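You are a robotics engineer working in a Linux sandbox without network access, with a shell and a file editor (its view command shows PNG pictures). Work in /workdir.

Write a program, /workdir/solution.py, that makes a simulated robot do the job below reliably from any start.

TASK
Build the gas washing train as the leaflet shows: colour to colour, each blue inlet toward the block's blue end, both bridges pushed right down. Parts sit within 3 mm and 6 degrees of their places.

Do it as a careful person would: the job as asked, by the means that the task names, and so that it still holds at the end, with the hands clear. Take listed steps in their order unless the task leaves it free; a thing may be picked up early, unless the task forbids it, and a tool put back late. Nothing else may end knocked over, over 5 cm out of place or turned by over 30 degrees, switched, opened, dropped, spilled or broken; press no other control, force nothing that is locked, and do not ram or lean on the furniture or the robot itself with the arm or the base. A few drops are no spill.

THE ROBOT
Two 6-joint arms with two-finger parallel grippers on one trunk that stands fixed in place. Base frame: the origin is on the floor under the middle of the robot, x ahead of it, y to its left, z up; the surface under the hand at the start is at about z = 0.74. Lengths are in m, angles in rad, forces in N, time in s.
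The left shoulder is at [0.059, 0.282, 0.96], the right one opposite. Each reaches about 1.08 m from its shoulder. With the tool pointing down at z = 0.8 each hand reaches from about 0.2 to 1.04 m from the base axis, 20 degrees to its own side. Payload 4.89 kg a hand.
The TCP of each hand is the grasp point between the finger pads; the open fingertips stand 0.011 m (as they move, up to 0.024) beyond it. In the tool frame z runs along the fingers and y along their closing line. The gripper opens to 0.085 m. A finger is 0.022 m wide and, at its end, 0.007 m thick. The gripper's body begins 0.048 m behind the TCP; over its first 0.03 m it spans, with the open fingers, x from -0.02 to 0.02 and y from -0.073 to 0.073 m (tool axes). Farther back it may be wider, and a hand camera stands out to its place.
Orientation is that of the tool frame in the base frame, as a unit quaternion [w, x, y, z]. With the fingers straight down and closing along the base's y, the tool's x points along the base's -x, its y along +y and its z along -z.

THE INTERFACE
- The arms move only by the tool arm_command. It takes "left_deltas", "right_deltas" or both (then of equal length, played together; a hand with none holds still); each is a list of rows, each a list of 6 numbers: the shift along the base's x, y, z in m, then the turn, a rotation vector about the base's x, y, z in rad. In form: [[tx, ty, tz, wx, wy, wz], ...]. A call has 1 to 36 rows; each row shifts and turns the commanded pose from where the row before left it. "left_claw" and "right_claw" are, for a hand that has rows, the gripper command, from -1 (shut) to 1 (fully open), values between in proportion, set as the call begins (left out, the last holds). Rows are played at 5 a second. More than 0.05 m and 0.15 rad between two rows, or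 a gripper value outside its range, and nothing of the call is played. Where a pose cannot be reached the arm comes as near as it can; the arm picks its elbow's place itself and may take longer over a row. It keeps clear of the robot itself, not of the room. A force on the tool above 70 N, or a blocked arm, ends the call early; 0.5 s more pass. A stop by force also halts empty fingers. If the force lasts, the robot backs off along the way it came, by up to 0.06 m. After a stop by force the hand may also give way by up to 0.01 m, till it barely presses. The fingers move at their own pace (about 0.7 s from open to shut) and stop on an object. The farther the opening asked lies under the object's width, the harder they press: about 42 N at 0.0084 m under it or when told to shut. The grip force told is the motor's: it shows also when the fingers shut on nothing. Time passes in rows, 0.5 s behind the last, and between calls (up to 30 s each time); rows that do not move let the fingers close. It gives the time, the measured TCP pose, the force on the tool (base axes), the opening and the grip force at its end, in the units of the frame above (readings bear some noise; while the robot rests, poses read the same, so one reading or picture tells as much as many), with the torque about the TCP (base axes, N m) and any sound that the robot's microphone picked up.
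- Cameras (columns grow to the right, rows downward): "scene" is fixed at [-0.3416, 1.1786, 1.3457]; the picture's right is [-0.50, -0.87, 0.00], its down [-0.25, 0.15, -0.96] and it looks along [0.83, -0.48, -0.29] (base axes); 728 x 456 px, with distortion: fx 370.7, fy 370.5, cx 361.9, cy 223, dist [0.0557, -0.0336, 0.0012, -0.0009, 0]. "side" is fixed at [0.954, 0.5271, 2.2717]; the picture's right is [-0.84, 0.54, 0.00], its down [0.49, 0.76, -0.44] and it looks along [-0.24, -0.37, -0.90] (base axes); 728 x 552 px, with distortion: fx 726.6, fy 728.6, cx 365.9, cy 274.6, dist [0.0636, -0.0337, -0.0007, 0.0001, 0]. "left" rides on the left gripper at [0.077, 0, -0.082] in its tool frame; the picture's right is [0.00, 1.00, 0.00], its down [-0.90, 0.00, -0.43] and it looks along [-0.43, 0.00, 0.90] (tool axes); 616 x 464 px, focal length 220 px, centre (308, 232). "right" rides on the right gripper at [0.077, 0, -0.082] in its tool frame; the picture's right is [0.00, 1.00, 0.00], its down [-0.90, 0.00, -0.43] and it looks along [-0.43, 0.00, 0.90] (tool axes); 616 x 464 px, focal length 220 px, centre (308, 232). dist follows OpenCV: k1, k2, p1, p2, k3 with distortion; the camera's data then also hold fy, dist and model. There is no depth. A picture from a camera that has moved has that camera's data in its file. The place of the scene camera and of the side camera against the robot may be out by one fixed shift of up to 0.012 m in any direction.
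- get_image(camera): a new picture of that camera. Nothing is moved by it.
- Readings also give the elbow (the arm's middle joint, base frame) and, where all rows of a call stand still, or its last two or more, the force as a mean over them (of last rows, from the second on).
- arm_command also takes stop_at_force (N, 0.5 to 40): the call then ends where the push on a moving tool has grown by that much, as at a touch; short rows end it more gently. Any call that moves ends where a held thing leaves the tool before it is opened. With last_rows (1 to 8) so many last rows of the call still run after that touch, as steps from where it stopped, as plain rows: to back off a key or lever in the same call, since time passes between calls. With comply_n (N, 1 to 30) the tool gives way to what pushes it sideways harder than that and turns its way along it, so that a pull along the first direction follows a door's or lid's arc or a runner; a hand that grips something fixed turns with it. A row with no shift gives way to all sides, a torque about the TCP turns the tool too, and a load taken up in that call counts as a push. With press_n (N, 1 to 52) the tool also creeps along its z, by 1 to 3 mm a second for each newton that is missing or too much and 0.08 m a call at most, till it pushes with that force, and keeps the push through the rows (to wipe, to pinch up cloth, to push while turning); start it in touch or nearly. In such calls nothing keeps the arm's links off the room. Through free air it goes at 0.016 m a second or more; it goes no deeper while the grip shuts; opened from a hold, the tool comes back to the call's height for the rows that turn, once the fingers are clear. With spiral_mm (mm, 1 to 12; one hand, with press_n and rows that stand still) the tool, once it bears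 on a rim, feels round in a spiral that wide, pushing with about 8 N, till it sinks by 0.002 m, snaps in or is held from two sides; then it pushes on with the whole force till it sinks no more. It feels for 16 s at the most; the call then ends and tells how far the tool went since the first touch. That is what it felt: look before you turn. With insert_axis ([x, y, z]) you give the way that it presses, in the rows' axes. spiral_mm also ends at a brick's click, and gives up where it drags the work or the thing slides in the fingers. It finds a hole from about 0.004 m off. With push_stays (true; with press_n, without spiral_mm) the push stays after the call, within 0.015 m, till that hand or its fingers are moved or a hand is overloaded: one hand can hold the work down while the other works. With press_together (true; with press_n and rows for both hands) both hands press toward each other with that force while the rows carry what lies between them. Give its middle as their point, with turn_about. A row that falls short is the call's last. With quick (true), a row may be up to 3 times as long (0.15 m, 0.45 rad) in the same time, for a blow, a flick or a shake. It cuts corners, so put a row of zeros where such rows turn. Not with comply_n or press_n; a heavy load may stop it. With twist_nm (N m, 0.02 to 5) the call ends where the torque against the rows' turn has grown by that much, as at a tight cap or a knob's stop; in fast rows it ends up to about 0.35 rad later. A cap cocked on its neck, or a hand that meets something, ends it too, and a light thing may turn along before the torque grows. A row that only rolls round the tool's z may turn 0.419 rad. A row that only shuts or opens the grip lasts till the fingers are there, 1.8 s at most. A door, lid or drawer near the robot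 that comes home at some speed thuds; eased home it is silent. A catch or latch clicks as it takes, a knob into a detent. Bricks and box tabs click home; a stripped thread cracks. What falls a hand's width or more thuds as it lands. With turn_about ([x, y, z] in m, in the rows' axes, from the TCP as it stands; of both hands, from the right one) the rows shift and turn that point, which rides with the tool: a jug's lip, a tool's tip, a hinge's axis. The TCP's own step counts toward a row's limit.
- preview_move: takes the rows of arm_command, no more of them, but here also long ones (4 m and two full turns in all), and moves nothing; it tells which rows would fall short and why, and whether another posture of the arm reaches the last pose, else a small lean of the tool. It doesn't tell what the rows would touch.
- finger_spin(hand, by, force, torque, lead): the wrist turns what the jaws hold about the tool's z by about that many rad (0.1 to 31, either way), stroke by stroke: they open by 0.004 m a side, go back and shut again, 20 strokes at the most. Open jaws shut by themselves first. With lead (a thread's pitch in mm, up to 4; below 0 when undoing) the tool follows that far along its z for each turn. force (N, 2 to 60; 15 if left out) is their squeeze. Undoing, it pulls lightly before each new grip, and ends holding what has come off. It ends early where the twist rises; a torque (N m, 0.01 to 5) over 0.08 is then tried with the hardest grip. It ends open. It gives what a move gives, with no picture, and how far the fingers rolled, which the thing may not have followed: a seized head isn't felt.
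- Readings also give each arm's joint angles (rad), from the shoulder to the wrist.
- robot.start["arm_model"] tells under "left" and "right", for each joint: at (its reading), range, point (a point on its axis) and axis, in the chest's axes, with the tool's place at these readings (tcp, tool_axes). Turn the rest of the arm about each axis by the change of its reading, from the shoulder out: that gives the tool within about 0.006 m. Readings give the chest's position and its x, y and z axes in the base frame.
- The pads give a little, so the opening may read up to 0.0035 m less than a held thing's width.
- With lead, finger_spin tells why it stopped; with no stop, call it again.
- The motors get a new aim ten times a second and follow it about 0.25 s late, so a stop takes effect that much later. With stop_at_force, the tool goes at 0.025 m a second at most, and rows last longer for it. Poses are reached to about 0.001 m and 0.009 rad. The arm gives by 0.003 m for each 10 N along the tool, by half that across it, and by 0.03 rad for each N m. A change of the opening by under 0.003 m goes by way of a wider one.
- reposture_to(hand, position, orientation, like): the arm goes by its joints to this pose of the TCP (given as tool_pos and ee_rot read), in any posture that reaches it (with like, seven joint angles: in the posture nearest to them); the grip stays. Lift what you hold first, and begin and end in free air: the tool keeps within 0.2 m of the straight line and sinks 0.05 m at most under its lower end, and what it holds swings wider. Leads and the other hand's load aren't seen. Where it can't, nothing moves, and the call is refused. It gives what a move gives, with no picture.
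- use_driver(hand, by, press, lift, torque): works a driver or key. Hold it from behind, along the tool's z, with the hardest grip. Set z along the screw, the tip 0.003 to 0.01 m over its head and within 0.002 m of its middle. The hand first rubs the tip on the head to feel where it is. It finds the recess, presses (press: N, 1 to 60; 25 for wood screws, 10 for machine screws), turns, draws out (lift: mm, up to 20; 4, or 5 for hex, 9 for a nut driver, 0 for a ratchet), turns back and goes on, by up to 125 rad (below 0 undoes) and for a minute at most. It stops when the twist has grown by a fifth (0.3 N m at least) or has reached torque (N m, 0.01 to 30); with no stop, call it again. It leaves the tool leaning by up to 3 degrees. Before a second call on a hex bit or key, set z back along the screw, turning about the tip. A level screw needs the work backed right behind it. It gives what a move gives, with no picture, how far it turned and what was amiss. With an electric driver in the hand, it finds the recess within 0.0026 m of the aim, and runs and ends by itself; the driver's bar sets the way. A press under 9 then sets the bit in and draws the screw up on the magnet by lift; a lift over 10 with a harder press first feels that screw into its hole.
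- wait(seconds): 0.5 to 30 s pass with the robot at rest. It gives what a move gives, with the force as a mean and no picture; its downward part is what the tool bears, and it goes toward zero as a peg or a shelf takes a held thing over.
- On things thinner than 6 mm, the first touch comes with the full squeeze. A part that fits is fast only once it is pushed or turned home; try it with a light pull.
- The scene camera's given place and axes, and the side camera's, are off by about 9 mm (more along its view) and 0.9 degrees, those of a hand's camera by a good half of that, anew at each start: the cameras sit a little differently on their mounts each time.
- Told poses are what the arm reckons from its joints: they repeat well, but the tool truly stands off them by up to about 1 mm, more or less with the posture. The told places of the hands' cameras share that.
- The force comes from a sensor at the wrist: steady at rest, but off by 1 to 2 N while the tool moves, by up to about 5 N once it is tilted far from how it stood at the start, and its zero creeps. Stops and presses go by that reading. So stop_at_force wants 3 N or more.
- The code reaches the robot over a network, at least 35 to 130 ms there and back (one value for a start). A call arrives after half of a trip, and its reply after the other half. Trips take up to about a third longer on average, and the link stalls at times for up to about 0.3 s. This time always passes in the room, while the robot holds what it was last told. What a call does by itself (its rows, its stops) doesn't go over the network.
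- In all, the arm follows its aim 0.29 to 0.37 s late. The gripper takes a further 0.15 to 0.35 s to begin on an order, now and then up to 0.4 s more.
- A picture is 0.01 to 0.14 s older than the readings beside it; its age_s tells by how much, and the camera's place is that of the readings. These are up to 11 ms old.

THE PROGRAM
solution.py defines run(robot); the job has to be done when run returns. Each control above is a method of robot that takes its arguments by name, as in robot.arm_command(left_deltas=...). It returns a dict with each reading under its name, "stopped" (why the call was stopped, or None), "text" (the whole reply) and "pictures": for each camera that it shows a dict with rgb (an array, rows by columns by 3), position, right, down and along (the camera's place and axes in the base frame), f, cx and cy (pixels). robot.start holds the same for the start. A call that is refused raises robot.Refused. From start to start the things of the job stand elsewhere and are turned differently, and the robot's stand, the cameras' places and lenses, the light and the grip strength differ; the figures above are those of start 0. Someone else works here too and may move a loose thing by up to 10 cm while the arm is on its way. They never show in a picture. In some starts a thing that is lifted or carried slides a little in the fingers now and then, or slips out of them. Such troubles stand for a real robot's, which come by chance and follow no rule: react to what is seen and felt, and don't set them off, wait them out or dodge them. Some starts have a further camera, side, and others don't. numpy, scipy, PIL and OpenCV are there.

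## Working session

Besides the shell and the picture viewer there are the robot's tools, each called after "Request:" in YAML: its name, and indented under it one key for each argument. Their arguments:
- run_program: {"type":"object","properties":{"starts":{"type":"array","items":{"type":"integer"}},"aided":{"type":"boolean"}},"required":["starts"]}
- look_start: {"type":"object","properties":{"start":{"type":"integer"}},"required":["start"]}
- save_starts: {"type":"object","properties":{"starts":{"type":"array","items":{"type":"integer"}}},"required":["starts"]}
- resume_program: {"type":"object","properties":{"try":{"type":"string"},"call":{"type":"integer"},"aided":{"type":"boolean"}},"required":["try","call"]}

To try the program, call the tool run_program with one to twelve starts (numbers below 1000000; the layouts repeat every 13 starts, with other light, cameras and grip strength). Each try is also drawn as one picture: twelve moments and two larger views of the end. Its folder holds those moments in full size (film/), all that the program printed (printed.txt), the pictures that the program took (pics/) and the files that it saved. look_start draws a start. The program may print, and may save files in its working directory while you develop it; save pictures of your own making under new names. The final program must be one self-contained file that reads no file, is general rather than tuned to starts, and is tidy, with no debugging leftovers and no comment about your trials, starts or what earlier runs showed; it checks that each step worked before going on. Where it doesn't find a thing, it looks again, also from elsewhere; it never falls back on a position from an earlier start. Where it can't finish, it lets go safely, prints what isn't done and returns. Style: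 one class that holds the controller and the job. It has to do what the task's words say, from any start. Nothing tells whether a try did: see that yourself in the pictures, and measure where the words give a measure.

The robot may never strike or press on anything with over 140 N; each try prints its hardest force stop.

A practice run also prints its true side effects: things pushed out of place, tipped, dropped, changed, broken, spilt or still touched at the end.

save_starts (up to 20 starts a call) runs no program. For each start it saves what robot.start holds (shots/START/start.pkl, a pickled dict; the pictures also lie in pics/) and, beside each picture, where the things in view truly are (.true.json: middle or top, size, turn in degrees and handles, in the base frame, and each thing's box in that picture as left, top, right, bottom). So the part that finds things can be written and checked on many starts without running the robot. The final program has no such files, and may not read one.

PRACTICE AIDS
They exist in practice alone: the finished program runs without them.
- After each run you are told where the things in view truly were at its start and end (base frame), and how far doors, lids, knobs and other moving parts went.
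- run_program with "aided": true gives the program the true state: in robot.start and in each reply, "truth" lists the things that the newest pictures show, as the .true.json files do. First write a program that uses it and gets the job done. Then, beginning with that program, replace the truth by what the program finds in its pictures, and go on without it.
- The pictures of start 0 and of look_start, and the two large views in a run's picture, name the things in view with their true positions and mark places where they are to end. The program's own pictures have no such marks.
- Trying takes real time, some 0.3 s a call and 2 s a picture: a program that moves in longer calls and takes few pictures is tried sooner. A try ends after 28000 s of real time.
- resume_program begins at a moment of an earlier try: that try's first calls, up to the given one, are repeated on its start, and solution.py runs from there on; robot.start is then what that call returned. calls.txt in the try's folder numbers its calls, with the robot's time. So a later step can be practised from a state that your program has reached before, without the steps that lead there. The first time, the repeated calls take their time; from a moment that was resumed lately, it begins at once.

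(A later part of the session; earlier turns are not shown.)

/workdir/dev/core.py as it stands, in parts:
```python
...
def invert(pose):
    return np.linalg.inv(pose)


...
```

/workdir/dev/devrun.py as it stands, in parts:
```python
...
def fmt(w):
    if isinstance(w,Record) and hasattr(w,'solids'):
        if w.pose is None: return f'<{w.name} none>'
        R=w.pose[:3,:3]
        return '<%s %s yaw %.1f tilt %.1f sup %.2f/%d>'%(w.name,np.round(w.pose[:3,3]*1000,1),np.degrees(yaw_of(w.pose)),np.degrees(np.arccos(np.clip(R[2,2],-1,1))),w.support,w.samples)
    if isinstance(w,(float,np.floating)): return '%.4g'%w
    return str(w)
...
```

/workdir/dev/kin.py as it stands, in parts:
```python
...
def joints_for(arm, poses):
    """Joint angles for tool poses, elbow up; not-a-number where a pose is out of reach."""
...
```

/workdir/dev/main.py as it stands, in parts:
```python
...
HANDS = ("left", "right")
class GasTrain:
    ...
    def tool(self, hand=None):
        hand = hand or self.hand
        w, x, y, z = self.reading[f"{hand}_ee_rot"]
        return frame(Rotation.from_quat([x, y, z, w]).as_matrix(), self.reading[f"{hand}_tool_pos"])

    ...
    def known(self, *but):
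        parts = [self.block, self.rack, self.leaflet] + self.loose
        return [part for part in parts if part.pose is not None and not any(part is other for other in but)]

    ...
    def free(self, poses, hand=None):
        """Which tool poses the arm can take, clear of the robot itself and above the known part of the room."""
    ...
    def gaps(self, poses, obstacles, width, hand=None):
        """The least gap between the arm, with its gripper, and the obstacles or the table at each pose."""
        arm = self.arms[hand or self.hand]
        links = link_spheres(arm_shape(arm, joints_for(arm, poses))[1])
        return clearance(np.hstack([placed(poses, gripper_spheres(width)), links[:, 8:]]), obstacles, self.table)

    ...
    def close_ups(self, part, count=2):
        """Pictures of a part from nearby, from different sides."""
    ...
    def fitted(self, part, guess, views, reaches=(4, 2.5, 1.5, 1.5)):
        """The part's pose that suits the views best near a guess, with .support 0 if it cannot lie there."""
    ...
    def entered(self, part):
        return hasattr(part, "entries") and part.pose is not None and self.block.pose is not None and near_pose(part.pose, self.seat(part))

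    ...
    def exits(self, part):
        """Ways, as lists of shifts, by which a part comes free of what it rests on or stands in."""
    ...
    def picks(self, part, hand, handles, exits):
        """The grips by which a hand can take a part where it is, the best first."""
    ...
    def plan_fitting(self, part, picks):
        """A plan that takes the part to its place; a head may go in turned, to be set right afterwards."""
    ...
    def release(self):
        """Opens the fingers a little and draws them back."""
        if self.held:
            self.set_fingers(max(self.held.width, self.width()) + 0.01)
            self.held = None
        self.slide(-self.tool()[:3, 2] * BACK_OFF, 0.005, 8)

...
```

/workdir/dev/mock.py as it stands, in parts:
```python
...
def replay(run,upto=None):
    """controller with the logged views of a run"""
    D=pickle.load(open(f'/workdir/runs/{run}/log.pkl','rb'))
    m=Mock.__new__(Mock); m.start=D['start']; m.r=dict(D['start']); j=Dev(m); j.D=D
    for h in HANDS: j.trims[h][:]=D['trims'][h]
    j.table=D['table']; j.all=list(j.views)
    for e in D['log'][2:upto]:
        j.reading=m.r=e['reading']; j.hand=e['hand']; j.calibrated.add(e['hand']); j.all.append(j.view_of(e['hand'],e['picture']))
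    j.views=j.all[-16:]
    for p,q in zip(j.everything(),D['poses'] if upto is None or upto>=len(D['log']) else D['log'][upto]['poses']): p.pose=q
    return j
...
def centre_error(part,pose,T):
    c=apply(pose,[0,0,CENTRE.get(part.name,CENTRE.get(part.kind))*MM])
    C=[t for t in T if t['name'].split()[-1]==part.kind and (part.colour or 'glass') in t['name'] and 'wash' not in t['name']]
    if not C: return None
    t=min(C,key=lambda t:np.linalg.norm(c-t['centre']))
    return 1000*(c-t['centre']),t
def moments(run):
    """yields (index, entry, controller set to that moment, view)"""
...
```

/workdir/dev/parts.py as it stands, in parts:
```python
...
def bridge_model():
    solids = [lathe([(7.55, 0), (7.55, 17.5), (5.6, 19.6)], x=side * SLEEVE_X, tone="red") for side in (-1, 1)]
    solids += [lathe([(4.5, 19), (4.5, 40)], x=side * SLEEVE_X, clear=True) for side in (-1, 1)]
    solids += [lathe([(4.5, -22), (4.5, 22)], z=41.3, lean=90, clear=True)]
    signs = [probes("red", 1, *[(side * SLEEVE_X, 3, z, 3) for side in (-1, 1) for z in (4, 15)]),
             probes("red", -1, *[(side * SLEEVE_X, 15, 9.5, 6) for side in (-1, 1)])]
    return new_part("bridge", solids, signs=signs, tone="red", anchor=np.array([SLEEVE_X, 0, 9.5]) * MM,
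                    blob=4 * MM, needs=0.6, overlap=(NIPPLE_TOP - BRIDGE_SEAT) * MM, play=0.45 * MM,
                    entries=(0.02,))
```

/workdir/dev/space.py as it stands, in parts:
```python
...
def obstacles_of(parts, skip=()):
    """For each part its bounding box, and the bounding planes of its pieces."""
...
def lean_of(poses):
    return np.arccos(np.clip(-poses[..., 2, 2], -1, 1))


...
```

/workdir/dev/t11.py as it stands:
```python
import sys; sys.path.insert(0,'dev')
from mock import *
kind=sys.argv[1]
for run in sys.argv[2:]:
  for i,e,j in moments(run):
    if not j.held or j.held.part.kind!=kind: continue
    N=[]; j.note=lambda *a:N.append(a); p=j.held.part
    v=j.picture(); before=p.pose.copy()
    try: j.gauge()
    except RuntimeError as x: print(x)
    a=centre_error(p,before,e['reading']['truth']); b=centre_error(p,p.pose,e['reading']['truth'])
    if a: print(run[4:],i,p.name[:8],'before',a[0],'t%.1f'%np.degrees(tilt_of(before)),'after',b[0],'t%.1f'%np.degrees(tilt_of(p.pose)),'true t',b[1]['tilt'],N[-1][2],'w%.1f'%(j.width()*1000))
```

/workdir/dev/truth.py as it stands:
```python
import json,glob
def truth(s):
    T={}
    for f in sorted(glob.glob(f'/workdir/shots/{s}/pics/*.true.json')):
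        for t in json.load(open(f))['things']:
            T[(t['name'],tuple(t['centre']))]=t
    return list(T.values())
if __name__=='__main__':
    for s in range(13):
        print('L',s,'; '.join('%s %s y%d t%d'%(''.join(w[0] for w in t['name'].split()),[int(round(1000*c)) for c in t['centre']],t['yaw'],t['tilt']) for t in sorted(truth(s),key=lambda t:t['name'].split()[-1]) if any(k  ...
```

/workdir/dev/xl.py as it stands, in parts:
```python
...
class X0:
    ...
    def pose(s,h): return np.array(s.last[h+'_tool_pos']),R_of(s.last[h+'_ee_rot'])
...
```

View /workdir/v/a.png

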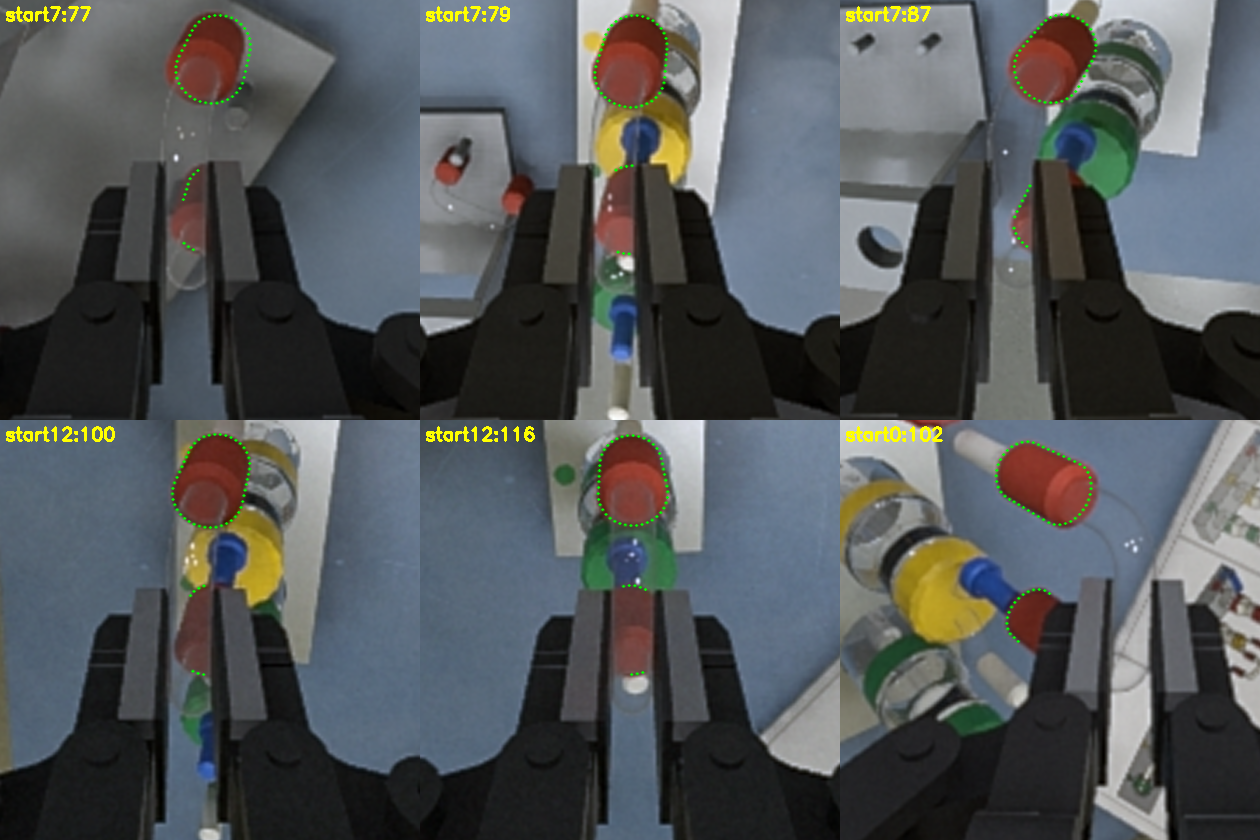

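```bash
cd /workdir; python3 dev/t11.py bridge 011_start7 011_start12 011_start0 2>&1 | cut -c1-130; sed -i 's/lathe(\[(7.55, 0), (7.55, 17.5), (5.6, 19.6)\]/lathe([(7.6, 0), (7.6, 18.7), (6.0, 20.4)]/' dev/parts.py; echo; python3 dev/t11.py bridge 011_start7 011_start12 011_start0 2>&1 | cut -c1-130
```

```text
start7 77 bridge before [-0.2 -0.5  2. ] t0.2 after [-0.1  0.1  2.8] t2.8 true t 0 0.68 0.76 w8.8
start7 78 bridge before [-0.1  0.4  1.2] t0.6 after [0.4 0.2 2.7] t3.1 true t 1 0.67 0.81 w8.8
start7 79 bridge before [1.4 0.4 2.2] t0.4 after [ 1.2 -0.   3.5] t0.5 true t 3 0.87 0.96 w8.8
start7 85 bridge before [-0.5  0.2  0.9] t1.1 after [-0.2  0.6  0.9] t0.8 true t 3 0.64 0.69 w9.2
start7 86 bridge before [0.5 0.9 1.2] t0.2 after [1.3 0.7 1.2] t2.0 true t 0 0.64 0.67 w9.2
start7 87 bridge before [1.1 0.4 1.4] t0.3 after [1.2 0.4 1.4] t0.2 true t 2 0.72 0.77 w9.2
start7 88 bridge before [ 0.4 -0.2  2.6] t0.5 after [ 0.4 -0.3  3.1] t0.8 true t 2 0.75 0.90 w9.2
start7 89 bridge before [ 0.8 -0.5  3.1] t0.2 after [ 0.8 -0.5  3.2] t0.2 true t 3 0.82 0.83 w9.2
start7 90 bridge before [ 0.5 -0.8  3.1] t0.2 after [ 0.5 -0.8  3.2] t0.1 true t 3 0.86 0.91 w9.2
start7 123 bridge before [0.9 0.6 2.3] t0.4 after [ 0.8 -0.   3. ] t1.4 true t 2 0.65 0.80 w8.8
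start7 124 bridge before [0.8 0.4 2.3] t0.4 after [0.9 0.3 2.3] t0.5 true t 2 0.94 0.94 w8.8
start7 128 bridge before [0.8 1.2 2.2] t0.1 after [ 1.1 -0.1  3. ] t4.0 true t 2 0.31 0.78 w8.8
start7 129 bridge before [1.3 0.1 3.4] t0.2 after [1.4 0.  3.4] t0.2 true t 2 0.85 0.86 w8.8
start7 130 bridge before [1.4 0.6 2.7] t0.0 after [1.3 0.  3.4] t2.7 true t 2 0.60 0.89 w8.8
start7 131 bridge before [0.8 0.4 2.8] t0.2 after [ 0.7 -0.5  3.6] t2.2 true t 2 0.67 0.93 w8.8
start12 71 bridge before [-0.8  0.1  0.7] t0.2 after [-0.4  0.3  2.1] t2.0 true t 1 0.77 0.96 w8.8
start12 72 bridge before [0.  0.9 2.6] t0.4 after [0.1 0.9 2.6] t0.2 true t 2 0.86 0.91 w8.8
start12 73 bridge before [-0.8  0.3  2.6] t0.2 after [-0.9  0.3  2.6] t0.1 true t 2 0.85 0.89 w8.8
start12 74 bridge before [-0.7  0.9  2.6] t0.1 after [-0.7  0.9  2.7] t0.0 true t 2 0.89 0.93 w8.8
start12 75 bridge before [0.  0.3 2.3] t0.0 after [-0.1  0.3  2.4] t0.1 true t 2 0.90 0.92 w8.8
start12 76 bridge before [-0.7  0.4  2.2] t0.1 after [-0.7  0.4  2.2] t0.1 true t 2 0.91 0.91 w8.8
start12 77 bridge before [0.1 0.6 2.1] t0.1 after [0.  0.6 2.2] t0.2 true t 2 0.89 0.93 w8.8
start12 78 bridge before [-1.   0.2  2. ] t0.2 after [-1.   0.2  2.1] t0.2 true t 2 0.90 0.93 w8.8
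start12 79 bridge before [-0.8  1.   1.9] t0.2 after [-0.8  1.   1.9] t0.3 true t 2 0.89 0.91 w8.8
start12 80 bridge before [-0.3  0.8  2.8] t0.3 after [-0.3  0.8  2.8] t0.3 true t 2 0.93 0.92 w8.8
start12 81 bridge before [-0.3  1.1  2.7] t0.3 after [-0.3  1.1  2.8] t0.4 true t 2 0.91 0.91 w8.8
start12 82 bridge before [0.1 0.8 2.6] t0.4 after [0.1 0.8 2.6] t0.4 true t 2 0.91 0.93 w8.8
start12 83 bridge before [-0.3  0.   2.8] t0.4 after [-0.3  0.   2.8] t0.5 true t 2 0.91 0.93 w8.8
start12 84 bridge before [-0.2  0.8  2.4] t0.5 after [-0.2  0.8  2.5] t0.6 true t 2 0.91 0.90 w8.8
start12 85 bridge before [-1.1  0.8  2.3] t0.1 after [-1.1  0.8  2.3] t0.2 true t 2 0.90 0.93 w8.8
start12 86 bridge before [-1.1  0.1  2.2] t0.2 after [-1.1  0.1  2.3] t0.2 true t 2 0.93 0.92 w8.8
start12 87 bridge before [-0.2  0.2  3. ] t0.2 after [-0.2  0.2  3. ] t0.3 true t 2 0.91 0.91 w8.8
start12 88 bridge before [-1.3  0.7  3. ] t0.3 after [-1.3  0.7  3. ] t0.3 true t 2 0.93 0.93 w8.8
start12 89 bridge before [-1.3  0.7  3. ] t0.3 after [-1.3  0.7  3.1] t0.4 true t 2 0.90 0.90 w8.8
start12 90 bridge before [-1.1  0.2  3. ] t0.4 after [-1.1  0.2  3. ] t0.5 true t 2 0.93 0.93 w8.8
start12 91 bridge before [-0.7  0.9  2.6] t12.7 after [-0.7  0.9  2.7] t12.9 true t 12 0.96 0.98 w8.8
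start12 92 bridge before [-0.3 -0.1  2.5] t10.1 after [-0.3 -0.1  2.5] t10.3 true t 10 0.72 0.75 w8.8
start12 93 bridge before [ 0.1 -0.4  2.7] t12.7 after [ 0.1 -0.4  2.7] t12.8 true t 12 0.95 0.95 w8.8
start12 94 bridge before [0.7 1.4 2.7] t10.2 after [0.7 1.3 2.7] t10.4 true t 10 0.82 0.88 w8.8
start12 95 bridge before [0.2 0.5 2.6] t10.3 after [0.3 0.5 2.6] t10.5 true t 10 0.82 0.86 w8.8
start12 96 bridge before [ 1.1 -0.4  2.8] t10.3 after [ 1.1 -0.4  2.8] t10.4 true t 10 0.95 0.95 w8.8
start12 97 bridge before [ 0.  -0.4  2.4] t10.3 after [ 0.  -0.4  2.5] t10.5 true t 10 0.84 0.84 w8.8
start12 98 bridge before [-1.3  0.5  2.2] t10.1 after [-1.3  0.5  2.3] t10.3 true t 10 0.97 0.97 w8.8
start12 99 bridge before [-0.2  0.9  3.2] t0.4 after [-0.2  0.9  3.3] t0.3 true t 2 0.93 0.91 w8.8
start12 100 bridge before [-1.2  0.6  3.1] t0.2 after [-1.2  0.6  3.2] t0.2 true t 2 0.93 0.94 w8.8
start12 114 bridge before [-0.8  0.9  1.3] t2.3 after [-0.8  0.3  1.2] t1.2 true t 1 0.92 0.92 w8.8
start12 115 bridge before [-0.8  0.5  1.8] t0.4 after [-0.8  0.6  1.7] t0.4 true t 1 0.89 0.91 w8.8
start12 116 bridge before [-1.1  0.4  1.7] t0.4 after [-1.2  0.4  1.7] t0.5 true t 1 0.94 0.91 w8.8
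start12 120 bridge before [-0.4  0.6  2.4] t0.2 after [-1.1  0.5  2.4] t1.4 true t 1 0.92 0.94 w8.8
start12 121 bridge before [-0.5  0.6  2.5] t0.1 after [-0.5  0.6  2.5] t0.2 true t 1 0.89 0.94 w8.8
start0 100 bridge before [2.4 0.2 2.8] t0.7 after [1.6 0.8 1.3] t0.5 true t 4 0.50 0.83 w9.2
start0 101 bridge before [-0.2 -0.7  0.8] t0.3 after [-0.2 -0.7  0.8] t0.3 true t 3 0.79 0.77 w9.2
start0 102 bridge before [ 0.9 -0.7  1.6] t0.3 after [ 0.9 -0.7  1.6] t0.3 true t 3 0.80 0.78 w9.2

start7 77 bridge before [-0.2 -0.5  2. ] t0.2 after [-0.2  0.2  2.3] t2.5 true t 0 0.74 0.84 w8.8
start7 78 bridge before [-0.1  0.4  1.2] t0.6 after [0.7 0.3 1.2] t1.1 true t 1 0.92 0.94 w8.8
start7 79 bridge before [1.4 0.4 2.2] t0.4 after [1.4 0.3 1.8] t0.7 true t 3 0.84 0.96 w8.8
start7 85 bridge before [-0.5  0.2  0.9] t1.1 after [-0.3  0.8  0.6] t1.4 true t 3 0.66 0.74 w9.2
start7 86 bridge before [0.5 0.9 1.2] t0.2 after [1.3 0.7 1.3] t2.1 true t 0 0.73 0.78 w9.2
start7 87 bridge before [1.1 0.4 1.4] t0.3 after [1.3 0.4 1.4] t0.2 true t 2 0.91 0.91 w9.2
start7 88 bridge before [ 0.4 -0.2  2.6] t0.5 after [ 0.4 -0.2  2.6] t0.4 true t 2 0.89 0.90 w9.2
start7 89 bridge before [ 0.8 -0.5  3.1] t0.2 after [ 0.8 -0.6  3.1] t0.2 true t 3 0.84 0.89 w9.2
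start7 90 bridge before [ 0.5 -0.8  3.1] t0.2 after [ 0.5 -0.8  3.1] t0.1 true t 3 0.86 0.92 w9.2
start7 123 bridge before [0.9 0.6 2.3] t0.4 after [0.9 0.2 1.4] t0.6 true t 2 0.64 0.81 w8.8
start7 124 bridge before [0.8 0.4 2.3] t0.4 after [0.9 0.3 2.2] t0.5 true t 2 0.94 0.94 w8.8
start7 128 bridge before [0.8 1.2 2.2] t0.1 after [1.1 0.1 1.3] t2.9 true t 2 0.35 0.80 w8.8
start7 129 bridge before [1.3 0.1 3.4] t0.2 after [ 1.3 -0.   3.3] t0.3 true t 2 0.78 0.86 w8.8
start7 130 bridge before [1.4 0.6 2.7] t0.0 after [1.4 0.3 1.8] t1.2 true t 2 0.61 0.89 w8.8
start7 131 bridge before [0.8 0.4 2.8] t0.2 after [0.7 0.1 1.5] t1.1 true t 2 0.50 0.93 w8.8
start12 71 bridge before [-0.8  0.1  0.7] t0.2 after [-0.7  0.7  0.7] t1.0 true t 1 0.93 0.95 w8.8
start12 72 bridge before [0.  0.9 2.6] t0.4 after [0.1 1.  2.5] t0.1 true t 2 0.86 0.93 w8.8
start12 73 bridge before [-0.8  0.3  2.6] t0.2 after [-0.9  0.3  2.6] t0.1 true t 2 0.88 0.88 w8.8
start12 74 bridge before [-0.7  0.9  2.6] t0.1 after [-0.7  0.9  2.6] t0.0 true t 2 0.89 0.93 w8.8
start12 75 bridge before [0.  0.3 2.3] t0.0 after [-0.1  0.3  2.3] t0.0 true t 2 0.90 0.93 w8.8
start12 76 bridge before [-0.7  0.4  2.2] t0.1 after [-0.7  0.4  2.2] t0.1 true t 2 0.88 0.91 w8.8
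start12 77 bridge before [0.1 0.6 2.1] t0.1 after [0.  0.6 2.1] t0.1 true t 2 0.90 0.90 w8.8
start12 78 bridge before [-1.   0.2  2. ] t0.2 after [-1.   0.2  2. ] t0.2 true t 2 0.90 0.91 w8.8
start12 79 bridge before [-0.8  1.   1.9] t0.2 after [-0.8  1.1  1.9] t0.3 true t 2 0.88 0.87 w8.8
start12 80 bridge before [-0.3  0.8  2.8] t0.3 after [-0.3  0.8  2.8] t0.3 true t 2 0.90 0.91 w8.8
start12 81 bridge before [-0.3  1.1  2.7] t0.3 after [-0.3  1.1  2.7] t0.4 true t 2 0.91 0.91 w8.8
start12 82 bridge before [0.1 0.8 2.6] t0.4 after [0.1 0.8 2.6] t0.5 true t 2 0.92 0.91 w8.8
start12 83 bridge before [-0.3  0.   2.8] t0.4 after [-0.2  0.   2.8] t0.6 true t 2 0.90 0.91 w8.8
start12 84 bridge before [-0.2  0.8  2.4] t0.5 after [-0.2  0.8  2.4] t0.6 true t 2 0.90 0.90 w8.8
start12 85 bridge before [-1.1  0.8  2.3] t0.1 after [-1.1  0.8  2.2] t0.2 true t 2 0.90 0.91 w8.8
start12 86 bridge before [-1.1  0.1  2.2] t0.2 after [-1.1  0.1  2.2] t0.3 true t 2 0.88 0.90 w8.8
start12 87 bridge before [-0.2  0.2  3. ] t0.2 after [-0.2  0.2  2.9] t0.3 true t 2 0.88 0.89 w8.8
start12 88 bridge before [-1.3  0.7  3. ] t0.3 after [-1.3  0.7  3. ] t0.3 true t 2 0.92 0.90 w8.8
start12 89 bridge before [-1.3  0.7  3. ] t0.3 after [-1.3  0.7  3. ] t0.4 true t 2 0.92 0.90 w8.8
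start12 90 bridge before [-1.1  0.2  3. ] t0.4 after [-1.   0.3  2.9] t0.5 true t 2 0.93 0.93 w8.8
start12 91 bridge before [-0.7  0.9  2.6] t12.7 after [-0.6  0.9  2.6] t12.9 true t 12 0.96 0.98 w8.8
start12 92 bridge before [-0.3 -0.1  2.5] t10.1 after [-0.3  0.1  2.4] t10.4 true t 10 0.72 0.73 w8.8
start12 93 bridge before [ 0.1 -0.4  2.7] t12.7 after [ 0.  -0.4  2.6] t12.8 true t 12 0.93 0.95 w8.8
start12 94 bridge before [0.7 1.4 2.7] t10.2 after [0.7 1.3 2.7] t10.4 true t 10 0.83 0.88 w8.8
start12 95 bridge before [0.2 0.5 2.6] t10.3 after [0.3 0.4 2.5] t10.5 true t 10 0.85 0.84 w8.8
start12 96 bridge before [ 1.1 -0.4  2.8] t10.3 after [ 1.1 -0.4  2.7] t10.4 true t 10 0.90 0.96 w8.8
start12 97 bridge before [ 0.  -0.4  2.4] t10.3 after [-0.  -0.3  2.4] t10.5 true t 10 0.83 0.85 w8.8
start12 98 bridge before [-1.3  0.5  2.2] t10.1 after [-1.2  0.6  2.1] t10.3 true t 10 1.00 1.00 w8.8
start12 99 bridge before [-0.2  0.9  3.2] t0.4 after [-0.2  0.9  3.1] t0.3 true t 2 0.92 0.90 w8.8
start12 100 bridge before [-1.2  0.6  3.1] t0.2 after [-1.2  0.7  3. ] t0.2 true t 2 0.91 0.91 w8.8
start12 114 bridge before [-0.8  0.9  1.3] t2.3 after [-0.9  0.2  1.1] t1.2 true t 1 0.85 0.87 w8.8
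start12 115 bridge before [-0.8  0.5  1.8] t0.4 after [-0.8  1.   1.6] t0.3 true t 1 0.78 0.91 w8.8
start12 116 bridge before [-1.1  0.4  1.7] t0.4 after [-1.2  0.8  1.4] t0.6 true t 1 0.85 0.94 w8.8
start12 120 bridge before [-0.4  0.6  2.4] t0.2 after [-1.1  0.5  2.4] t1.5 true t 1 0.87 0.91 w8.8
start12 121 bridge before [-0.5  0.6  2.5] t0.1 after [-0.5  0.3  1.1] t0.6 true t 1 0.85 0.94 w8.8
start0 100 bridge before [2.4 0.2 2.8] t0.7 after [1.8 0.5 1.8] t0.5 true t 4 0.66 0.98 w9.2
start0 101 bridge before [-0.2 -0.7  0.8] t0.3 after [-0.1 -0.6  0.8] t0.3 true t 3 0.91 0.98 w9.2
start0 102 bridge before [ 0.9 -0.7  1.6] t0.3 after [ 1.  -0.6  1.6] t0.3 true t 3 0.94 1.00 w9.2
```

```bash
cd /workdir; cat > dev/fin.py <<'E'
# fin.py RUN...: true final errors of the parts against the block (from the last truth in the log)
import sys,pickle,numpy as np
def report(T,tag):
    b=[t for t in T if 'block' in t['name']]
    if not b: print(tag,'no block'); return
    b=b[0]; a=np.radians(b['turn']); R=np.array([[np.cos(a),np.sin(a)],[-np.sin(a),np.cos(a)]])
    out=[]
    for t in T:
        n=t['name']
        if not any(k in n for k in('banded','head','bridge')): continue
        d=R@(np.array(t['centre'][:2])-b['centre'][:2])*1000
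        out.append('%s%s(%.1f %.1f z%.0f y%d t%d)'%(n[0] if 'bridge' not in n else '',{'e':'B','d':'H'}[n[-1]] if 'bridge' not in n else 'BR',d[0],d[1],t['centre'][2]*1000,(t['turn']-b['turn']+180)%360-180,t.get('tilt',0)))
    print(tag,' '.join(sorted(out)))
for run in sys.argv[1:]:
    D=pickle.load(open(f'/workdir/runs/{run}/log.pkl','rb'))
    seen={}
    for e in D['log'][-8:]:
        T=e['reading'].get('truth',[])
        for n in {t['name'] for t in T}:
            C=[t for t in T if t['name']==n]
            if len(C)>=len(seen.get(n,[])): seen[n]=C
    if run==sys.argv[1]: print(seen[list(seen)[0]][0])
    report([t for C in seen.values() for t in C],run)
E
python3 dev/fin.py 011_start7 011_start12 011_start0
```

```text
{'name': 'red bottle head', 'centre': [0.413, -0.646, 0.857], 'size': [0.045, 0.034, 0.097], 'yaw': 84.0, 'tilt': 0, 'foot_top_z': [0.809, 0.906]}Traceback (most recent call last):
  File "/workdir/dev/fin.py", line 23, in <module>
    report([t for C in seen.values() for t in C],run)
    ~~~~~~^^^^^^^^^^^^^^^^^^^^^^^^^^^^^^^^^^^^^^^^^^^
  File "/workdir/dev/fin.py", line 6, in report
    b=b[0]; a=np.radians(b['turn']); R=np.array([[np.cos(a),np.sin(a)],[-np.sin(a),np.cos(a)]])
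                         ~^^^^^^^^
KeyError: 'turn'
```

```bash
cd /workdir; sed -i "s/\['turn'\]/['yaw']/g" dev/fin.py; sed -i '/if run==sys.argv\[1\]: print/d' dev/fin.py; python3 dev/fin.py 011_start7 011_start12 011_start0
```

```text
Traceback (most recent call last):
  File "/workdir/dev/fin.py", line 22, in <module>
    report([t for C in seen.values() for t in C],run)
    ~~~~~~^^^^^^^^^^^^^^^^^^^^^^^^^^^^^^^^^^^^^^^^^^^
  File "/workdir/dev/fin.py", line 12, in report
    out.append('%s%s(%.1f %.1f z%.0f y%d t%d)'%(n[0] if 'bridge' not in n else '',{'e':'B','d':'H'}[n[-1]] if 'bridge' not in n else 'BR',d[0],d[1],t['centre'][2]*1000,(t['yaw']-b['yaw']+180)%360-180,t.get('tilt',0)))
                                                                                  ~~~~~~~~~~~~~~~~~^^^^^^^
KeyError: 'k'
```

```bash
cd /workdir; sed -i "s/        if not any(k in n for k in('banded','head','bridge')): continue/        if not n.endswith(('gas bottle','head','bridge')): continue/" dev/fin.py; python3 dev/fin.py 011_start7 011_start12 011_start0
```

```text
011_start7 BR(-35.1 -0.1 z915 y-180 t0) BR(41.2 -0.4 z915 y179 t0) gB(79.4 -1.1 z801 y-45 t0) gH(79.4 -1.1 z837 y-1 t0) rB(-74.2 -0.5 z801 y-18 t0) rH(-74.2 -0.5 z857 y-1 t0) yB(3.0 0.3 z801 y-6 t0) yH(2.0 0.2 z837 y-1 t0)
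011_start12 BR(-34.2 -1.0 z915 y-180 t0) BR(41.1 -0.6 z915 y-2 t0) gB(78.2 -0.8 z801 y-110 t0) gH(78.2 -0.8 z837 y2 t0) rB(-73.2 0.4 z801 y102 t0) rH(-73.3 -0.6 z857 y-1 t0) yB(3.1 0.7 z801 y-142 t0) yH(2.0 -0.2 z837 y0 t0)
011_start0 BR(-231.7 308.5 z747 y12 t99) BR(-35.4 0.8 z915 y-180 t0) gB(79.2 1.4 z801 y-46 t0) gH(77.8 1.4 z837 y0 t0) rB(-73.6 0.1 z801 y40 t0) rH(-73.6 0.1 z857 y1 t0) yB(2.8 0.0 z801 y143 t0) yH(2.1 0.7 z837 y0 t0)
```

```bash
cd /workdir; cat dev/t4.py; cat > dev/t16.py <<'E'
import sys; sys.path.insert(0,'dev')
from mock import *
j=replay('011_start0'); b=[p for p in j.bridges if not j.entered(p)][0]
j.table_points=[p.pose[:3,3] for p in j.known()]
V=j.all[115:117]
t=j.fitted(b,b.pose,V); print(fmt(t),centre_error(b,t.pose,j.D['log'][116]['reading']['truth'])[0])
b.pose=t.pose
ex=j.exits(b); print([(round(e.cost,2),e.shifts[-1]) for e in ex])
for hand in HANDS:
    for h in b.handles:
        P=j.picks(b,hand,[h],ex)
        print(hand,h.width,len(h.poses),len(P),[(round(p.cost,1),int(np.degrees(lean_of(b.pose@invert(p.grip)))),int(np.degrees(lean_of(invert(p.grip)))),bool(p.fits)) for p in P[:10]])
        pl=j.plan_fitting(b,P); print('   plan',pl and pl.cost)
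E
python3 dev/t16.py
```

```text
import sys; sys.path.insert(0,'dev')
from mock import *
from truth import truth
import os
for s in map(int,sys.argv[1:]):
    j=replay(f'007_start{s}'); T=truth(s); V=j.all[2:]; j.note=lambda *a:None
    f=f'v/poses{s}.pkl'
    if not os.path.exists(f):
        j.find_loose(j.loose,V,(j.block.pose[:3,3]+j.rack.pose[:3,3])/2,.55); pickle.dump([p.pose for p in j.loose],open(f,'wb'))
        print('L',s,['-' if p.pose is None else '%.0f,%.0f'%against(p,p.pose,T) for p in j.loose])
    for p,q in zip(j.loose,pickle.load(open(f,'rb'))): p.pose=q
    j.table_points=[p.pose[:3,3] for p in j.known()]; j.room_points.append(j.shoulder('left')+(.3,0,0))
    out=[]
    for p in j.loose:
        if p.kind not in os.environ.get("K","bottle head bridge"): p.pose=j.seat(p); continue
        for k in range(4):
            if p.pose is None or j.seat(p) is None: break
            t=time.time()
            try: pl=j.plan(p); fin=pl.turn is not None
            except RuntimeError as e: out.append('!!'+str(e)); p.pose=j.seat(p); break
            G=invert(pl.grip)
            out.append('%s%s %s c%.1f l%.0f/%.0f w%.0f+%.0f%s%s'%(pl.part.name[0]+pl.part.kind[:2],'' if fin else '~',pl.hand[0],pl.cost,np.degrees(lean_of(pl.part.pose@G)),np.degrees(lean_of(pl.goal@G)),pl.width*1000,(pl.opening-pl.width)*1000,
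               ' turn' if fin and p.kind=='head' and abs(yaw_of(invert(j.seat(p))@pl.goal))>.01 else '',' %.0fs'%(time.time()-t) if time.time()-t>3 else ''))
            pl.part.pose=j.seat(p) if fin else pl.goal
            if fin: break
        else: p.pose=j.seat(p)
    print('L',s,' | '.join(out),flush=True)
<bridge [647.2 242.7 752.2] yaw 145.9 tilt 100.5 sup 1.00/101> [0.8 0.4 1. ]
[(np.float64(0.3), array([0., 0., 0.])), (np.float64(0.3), array([0., 0., 0.])), (np.float64(0.9), array([0., 0., 0.])), (np.float64(0.9), array([0., 0., 0.]))]
left 0.009 182 0 []
   plan None
left 0.0571 44 2 [(np.float64(2.7), 10, 89, True), (np.float64(2.7), 10, 89, True)]
   plan None
left 0.0151 264 0 []
   plan None
right 0.009 182 0 []
   plan None
right 0.0571 44 0 []
   plan None
right 0.0151 264 0 []
   plan None
```

```bash
cd /workdir; cat > dev/t16.py <<'E'
import sys; sys.path.insert(0,'dev')
from mock import *
j=replay('011_start0'); b=[p for p in j.bridges if not j.entered(p)][0]
j.table_points=[p.pose[:3,3] for p in j.known()]
b.pose=j.fitted(b,b.pose,j.all[115:117]).pose
ob=obstacles_of(j.known(b)); h=b.handles[1]
print(j.hand,[fmt(p) for p in j.known() if np.linalg.norm(p.pose[:3,3]-b.pose[:3,3])<.3], j.tool('left')[:3,3],j.tool('right')[:3,3])
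P=b.pose@h.poses; k=lean_of(P)<1.2
for q,g,c in zip(P[k],h.poses[k],h.costs[k]):
    print('lean %.0f/%.0f c%.1f'%(np.degrees(lean_of(q)),np.degrees(lean_of(g)),c),[(bool(j.free(q[None],H)[0]),round(j.gaps(q[None],ob,h.width,H)[0]*1000,1)) for H in HANDS], np.round(joints_for(j.arms['right'],q),2))
E
python3 dev/t16.py
```

```text
right ['<rack [598.5  89.7 740. ] yaw -43.1 tilt 0.0 sup 0.00/0>', '<bridge [647.2 242.7 752.2] yaw 145.9 tilt 100.5 sup 0.00/0>'] [0.4 0.4 1.2] [0.6 0.3 0.9]
lean 56/45 c1.2 [(False, np.float64(-15.7)), (False, np.float64(nan))] [0.8 nan nan nan 1.8 3. ]
lean 56/45 c1.2 [(False, np.float64(-1.5)), (False, np.float64(nan))] [ 0.8  nan  nan  nan  1.8 -0.1]
lean 41/60 c1.3 [(False, np.float64(-0.4)), (False, np.float64(nan))] [0.7 nan nan nan 1.7 3. ]
lean 41/60 c1.3 [(False, np.float64(-0.4)), (False, np.float64(nan))] [ 0.7  nan  nan  nan  1.7 -0.2]
lean 26/75 c1.5 [(False, np.float64(1.4)), (False, np.float64(nan))] [0.7 nan nan nan 1.7 2.9]
lean 26/75 c1.5 [(False, np.float64(1.4)), (False, np.float64(nan))] [ 0.7  nan  nan  nan  1.7 -0.2]
lean 11/90 c1.7 [(True, np.float64(3.7)), (False, np.float64(nan))] [0.7 nan nan nan 1.6 2.9]
lean 11/90 c1.7 [(True, np.float64(3.7)), (False, np.float64(nan))] [ 0.7  nan  nan  nan  1.6 -0.3]
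lean 56/45 c1.3 [(False, np.float64(-10.8)), (False, np.float64(nan))] [0.8 nan nan nan 1.8 3. ]
lean 56/45 c1.3 [(False, np.float64(3.5)), (False, np.float64(nan))] [ 0.8  nan  nan  nan  1.8 -0.1]
lean 56/45 c1.3 [(False, np.float64(-15.8)), (False, np.float64(nan))] [0.8 nan nan nan 1.8 3. ]
lean 56/45 c1.3 [(False, np.float64(-1.5)), (False, np.float64(nan))] [ 0.8  nan  nan  nan  1.8 -0.1]
lean 41/60 c1.4 [(False, np.float64(4.9)), (False, np.float64(nan))] [0.7 nan nan nan 1.7 3. ]
lean 41/60 c1.4 [(False, np.float64(4.9)), (False, np.float64(nan))] [ 0.7  nan  nan  nan  1.7 -0.2]
lean 41/60 c1.4 [(False, np.float64(1.0)), (False, np.float64(nan))] [0.7 nan nan nan 1.7 3. ]
lean 41/60 c1.4 [(False, np.float64(1.0)), (False, np.float64(nan))] [ 0.7  nan  nan  nan  1.7 -0.2]
```

```bash
cd /workdir; head -3 runs/011_start0/calls.txt | cut -c1-300; grep -n "" runs/011_start0/calls.txt | sed -n 112,124p | cut -c1-260; cat runs/011_start0/printed.txt | cut -c1-200 | head
```

```text
1 2.5 s get_image
2 6.4 s arm_command
3 10.5 s arm_command
112:112 279.1 s arm_command
113:113 279.2 s get_image
114:114 280.4 s arm_command
115:115 286.1 s arm_command
116:116 288.1 s arm_command
117:117 291.6 s arm_command
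118:118 292.8 s arm_command
119:119 293.7 s arm_command
120:120 301.1 s arm_command
121:121 301.2 s get_image
122:122 305.0 s arm_command
123:123 305.0 s get_image
124:124 308.8 s arm_command
Looking again: the arm did not arrive.
Looking again: the bridge cannot be gripped.
Looking again: the bridge cannot be gripped.
Looking again: the bridge cannot be gripped.
Looking again: the bridge cannot be gripped.
Not done: bridge not in place.
real time 1125 s, cpu 114 s
```

```bash
cd /workdir; cat > dev/t16.py <<'E'
import sys; sys.path.insert(0,'dev')
from mock import *
for i,e,j in moments('011_start0'):
    if i==43: break
p=j.held.part; j.held=None; r=dict(e['reading']); r['right_tool_pos']=[0.5303, -0.0662, 0.8689]; j.reading=j.robot.r=r
p.pose=j.tool()@e['held']['grip']; r['right_width']=.0436
print(np.round(r['right_joint angles'],2)*100,joints_for(j.arms['right'],j.tool())*100)
j.release()
f=j.follow
def g(poses,width=None,**o):
    print(len(poses),poses[0,:3,3]*1000,poses[-1,:3,3]*1000); print(joints_for(j.arms['right'],poses[[0,len(poses)//2,-1]])*100); return f(poses,width,**o)
j.follow=g
j.close_ups(p)
print(j.D['log'][44]['reading']['right_tool_pos'])
E
python3 dev/t16.py
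```

```text
[ 69.  86.   0. 212. 426. 229.  18.] [ 68.8  92.8 210.1 431.  228.8  18.6]
27 [457.1 -62.5 885. ] [534.  -78.4 951.1]
[[ 82.1  87.  221.3 432.5 241.5  24.3]
 [ 59.9  35.1 237.9 344.8 201.4  -4.3]
 [ 37.2  22.4 187.7 224.2 152.3 -32.2]]
33 [534.  -78.4 951.1] [556.9 -51.1 951.1]
[[ 37.2  22.4 187.7 224.2 152.3 -32.2]
 [ 41.1  27.4 163.  191.7 158.6 105.8]
 [ 45.4  42.4 152.4 182.3 165.4 255.3]]
[0.6114, -0.0427, 1.06]
```

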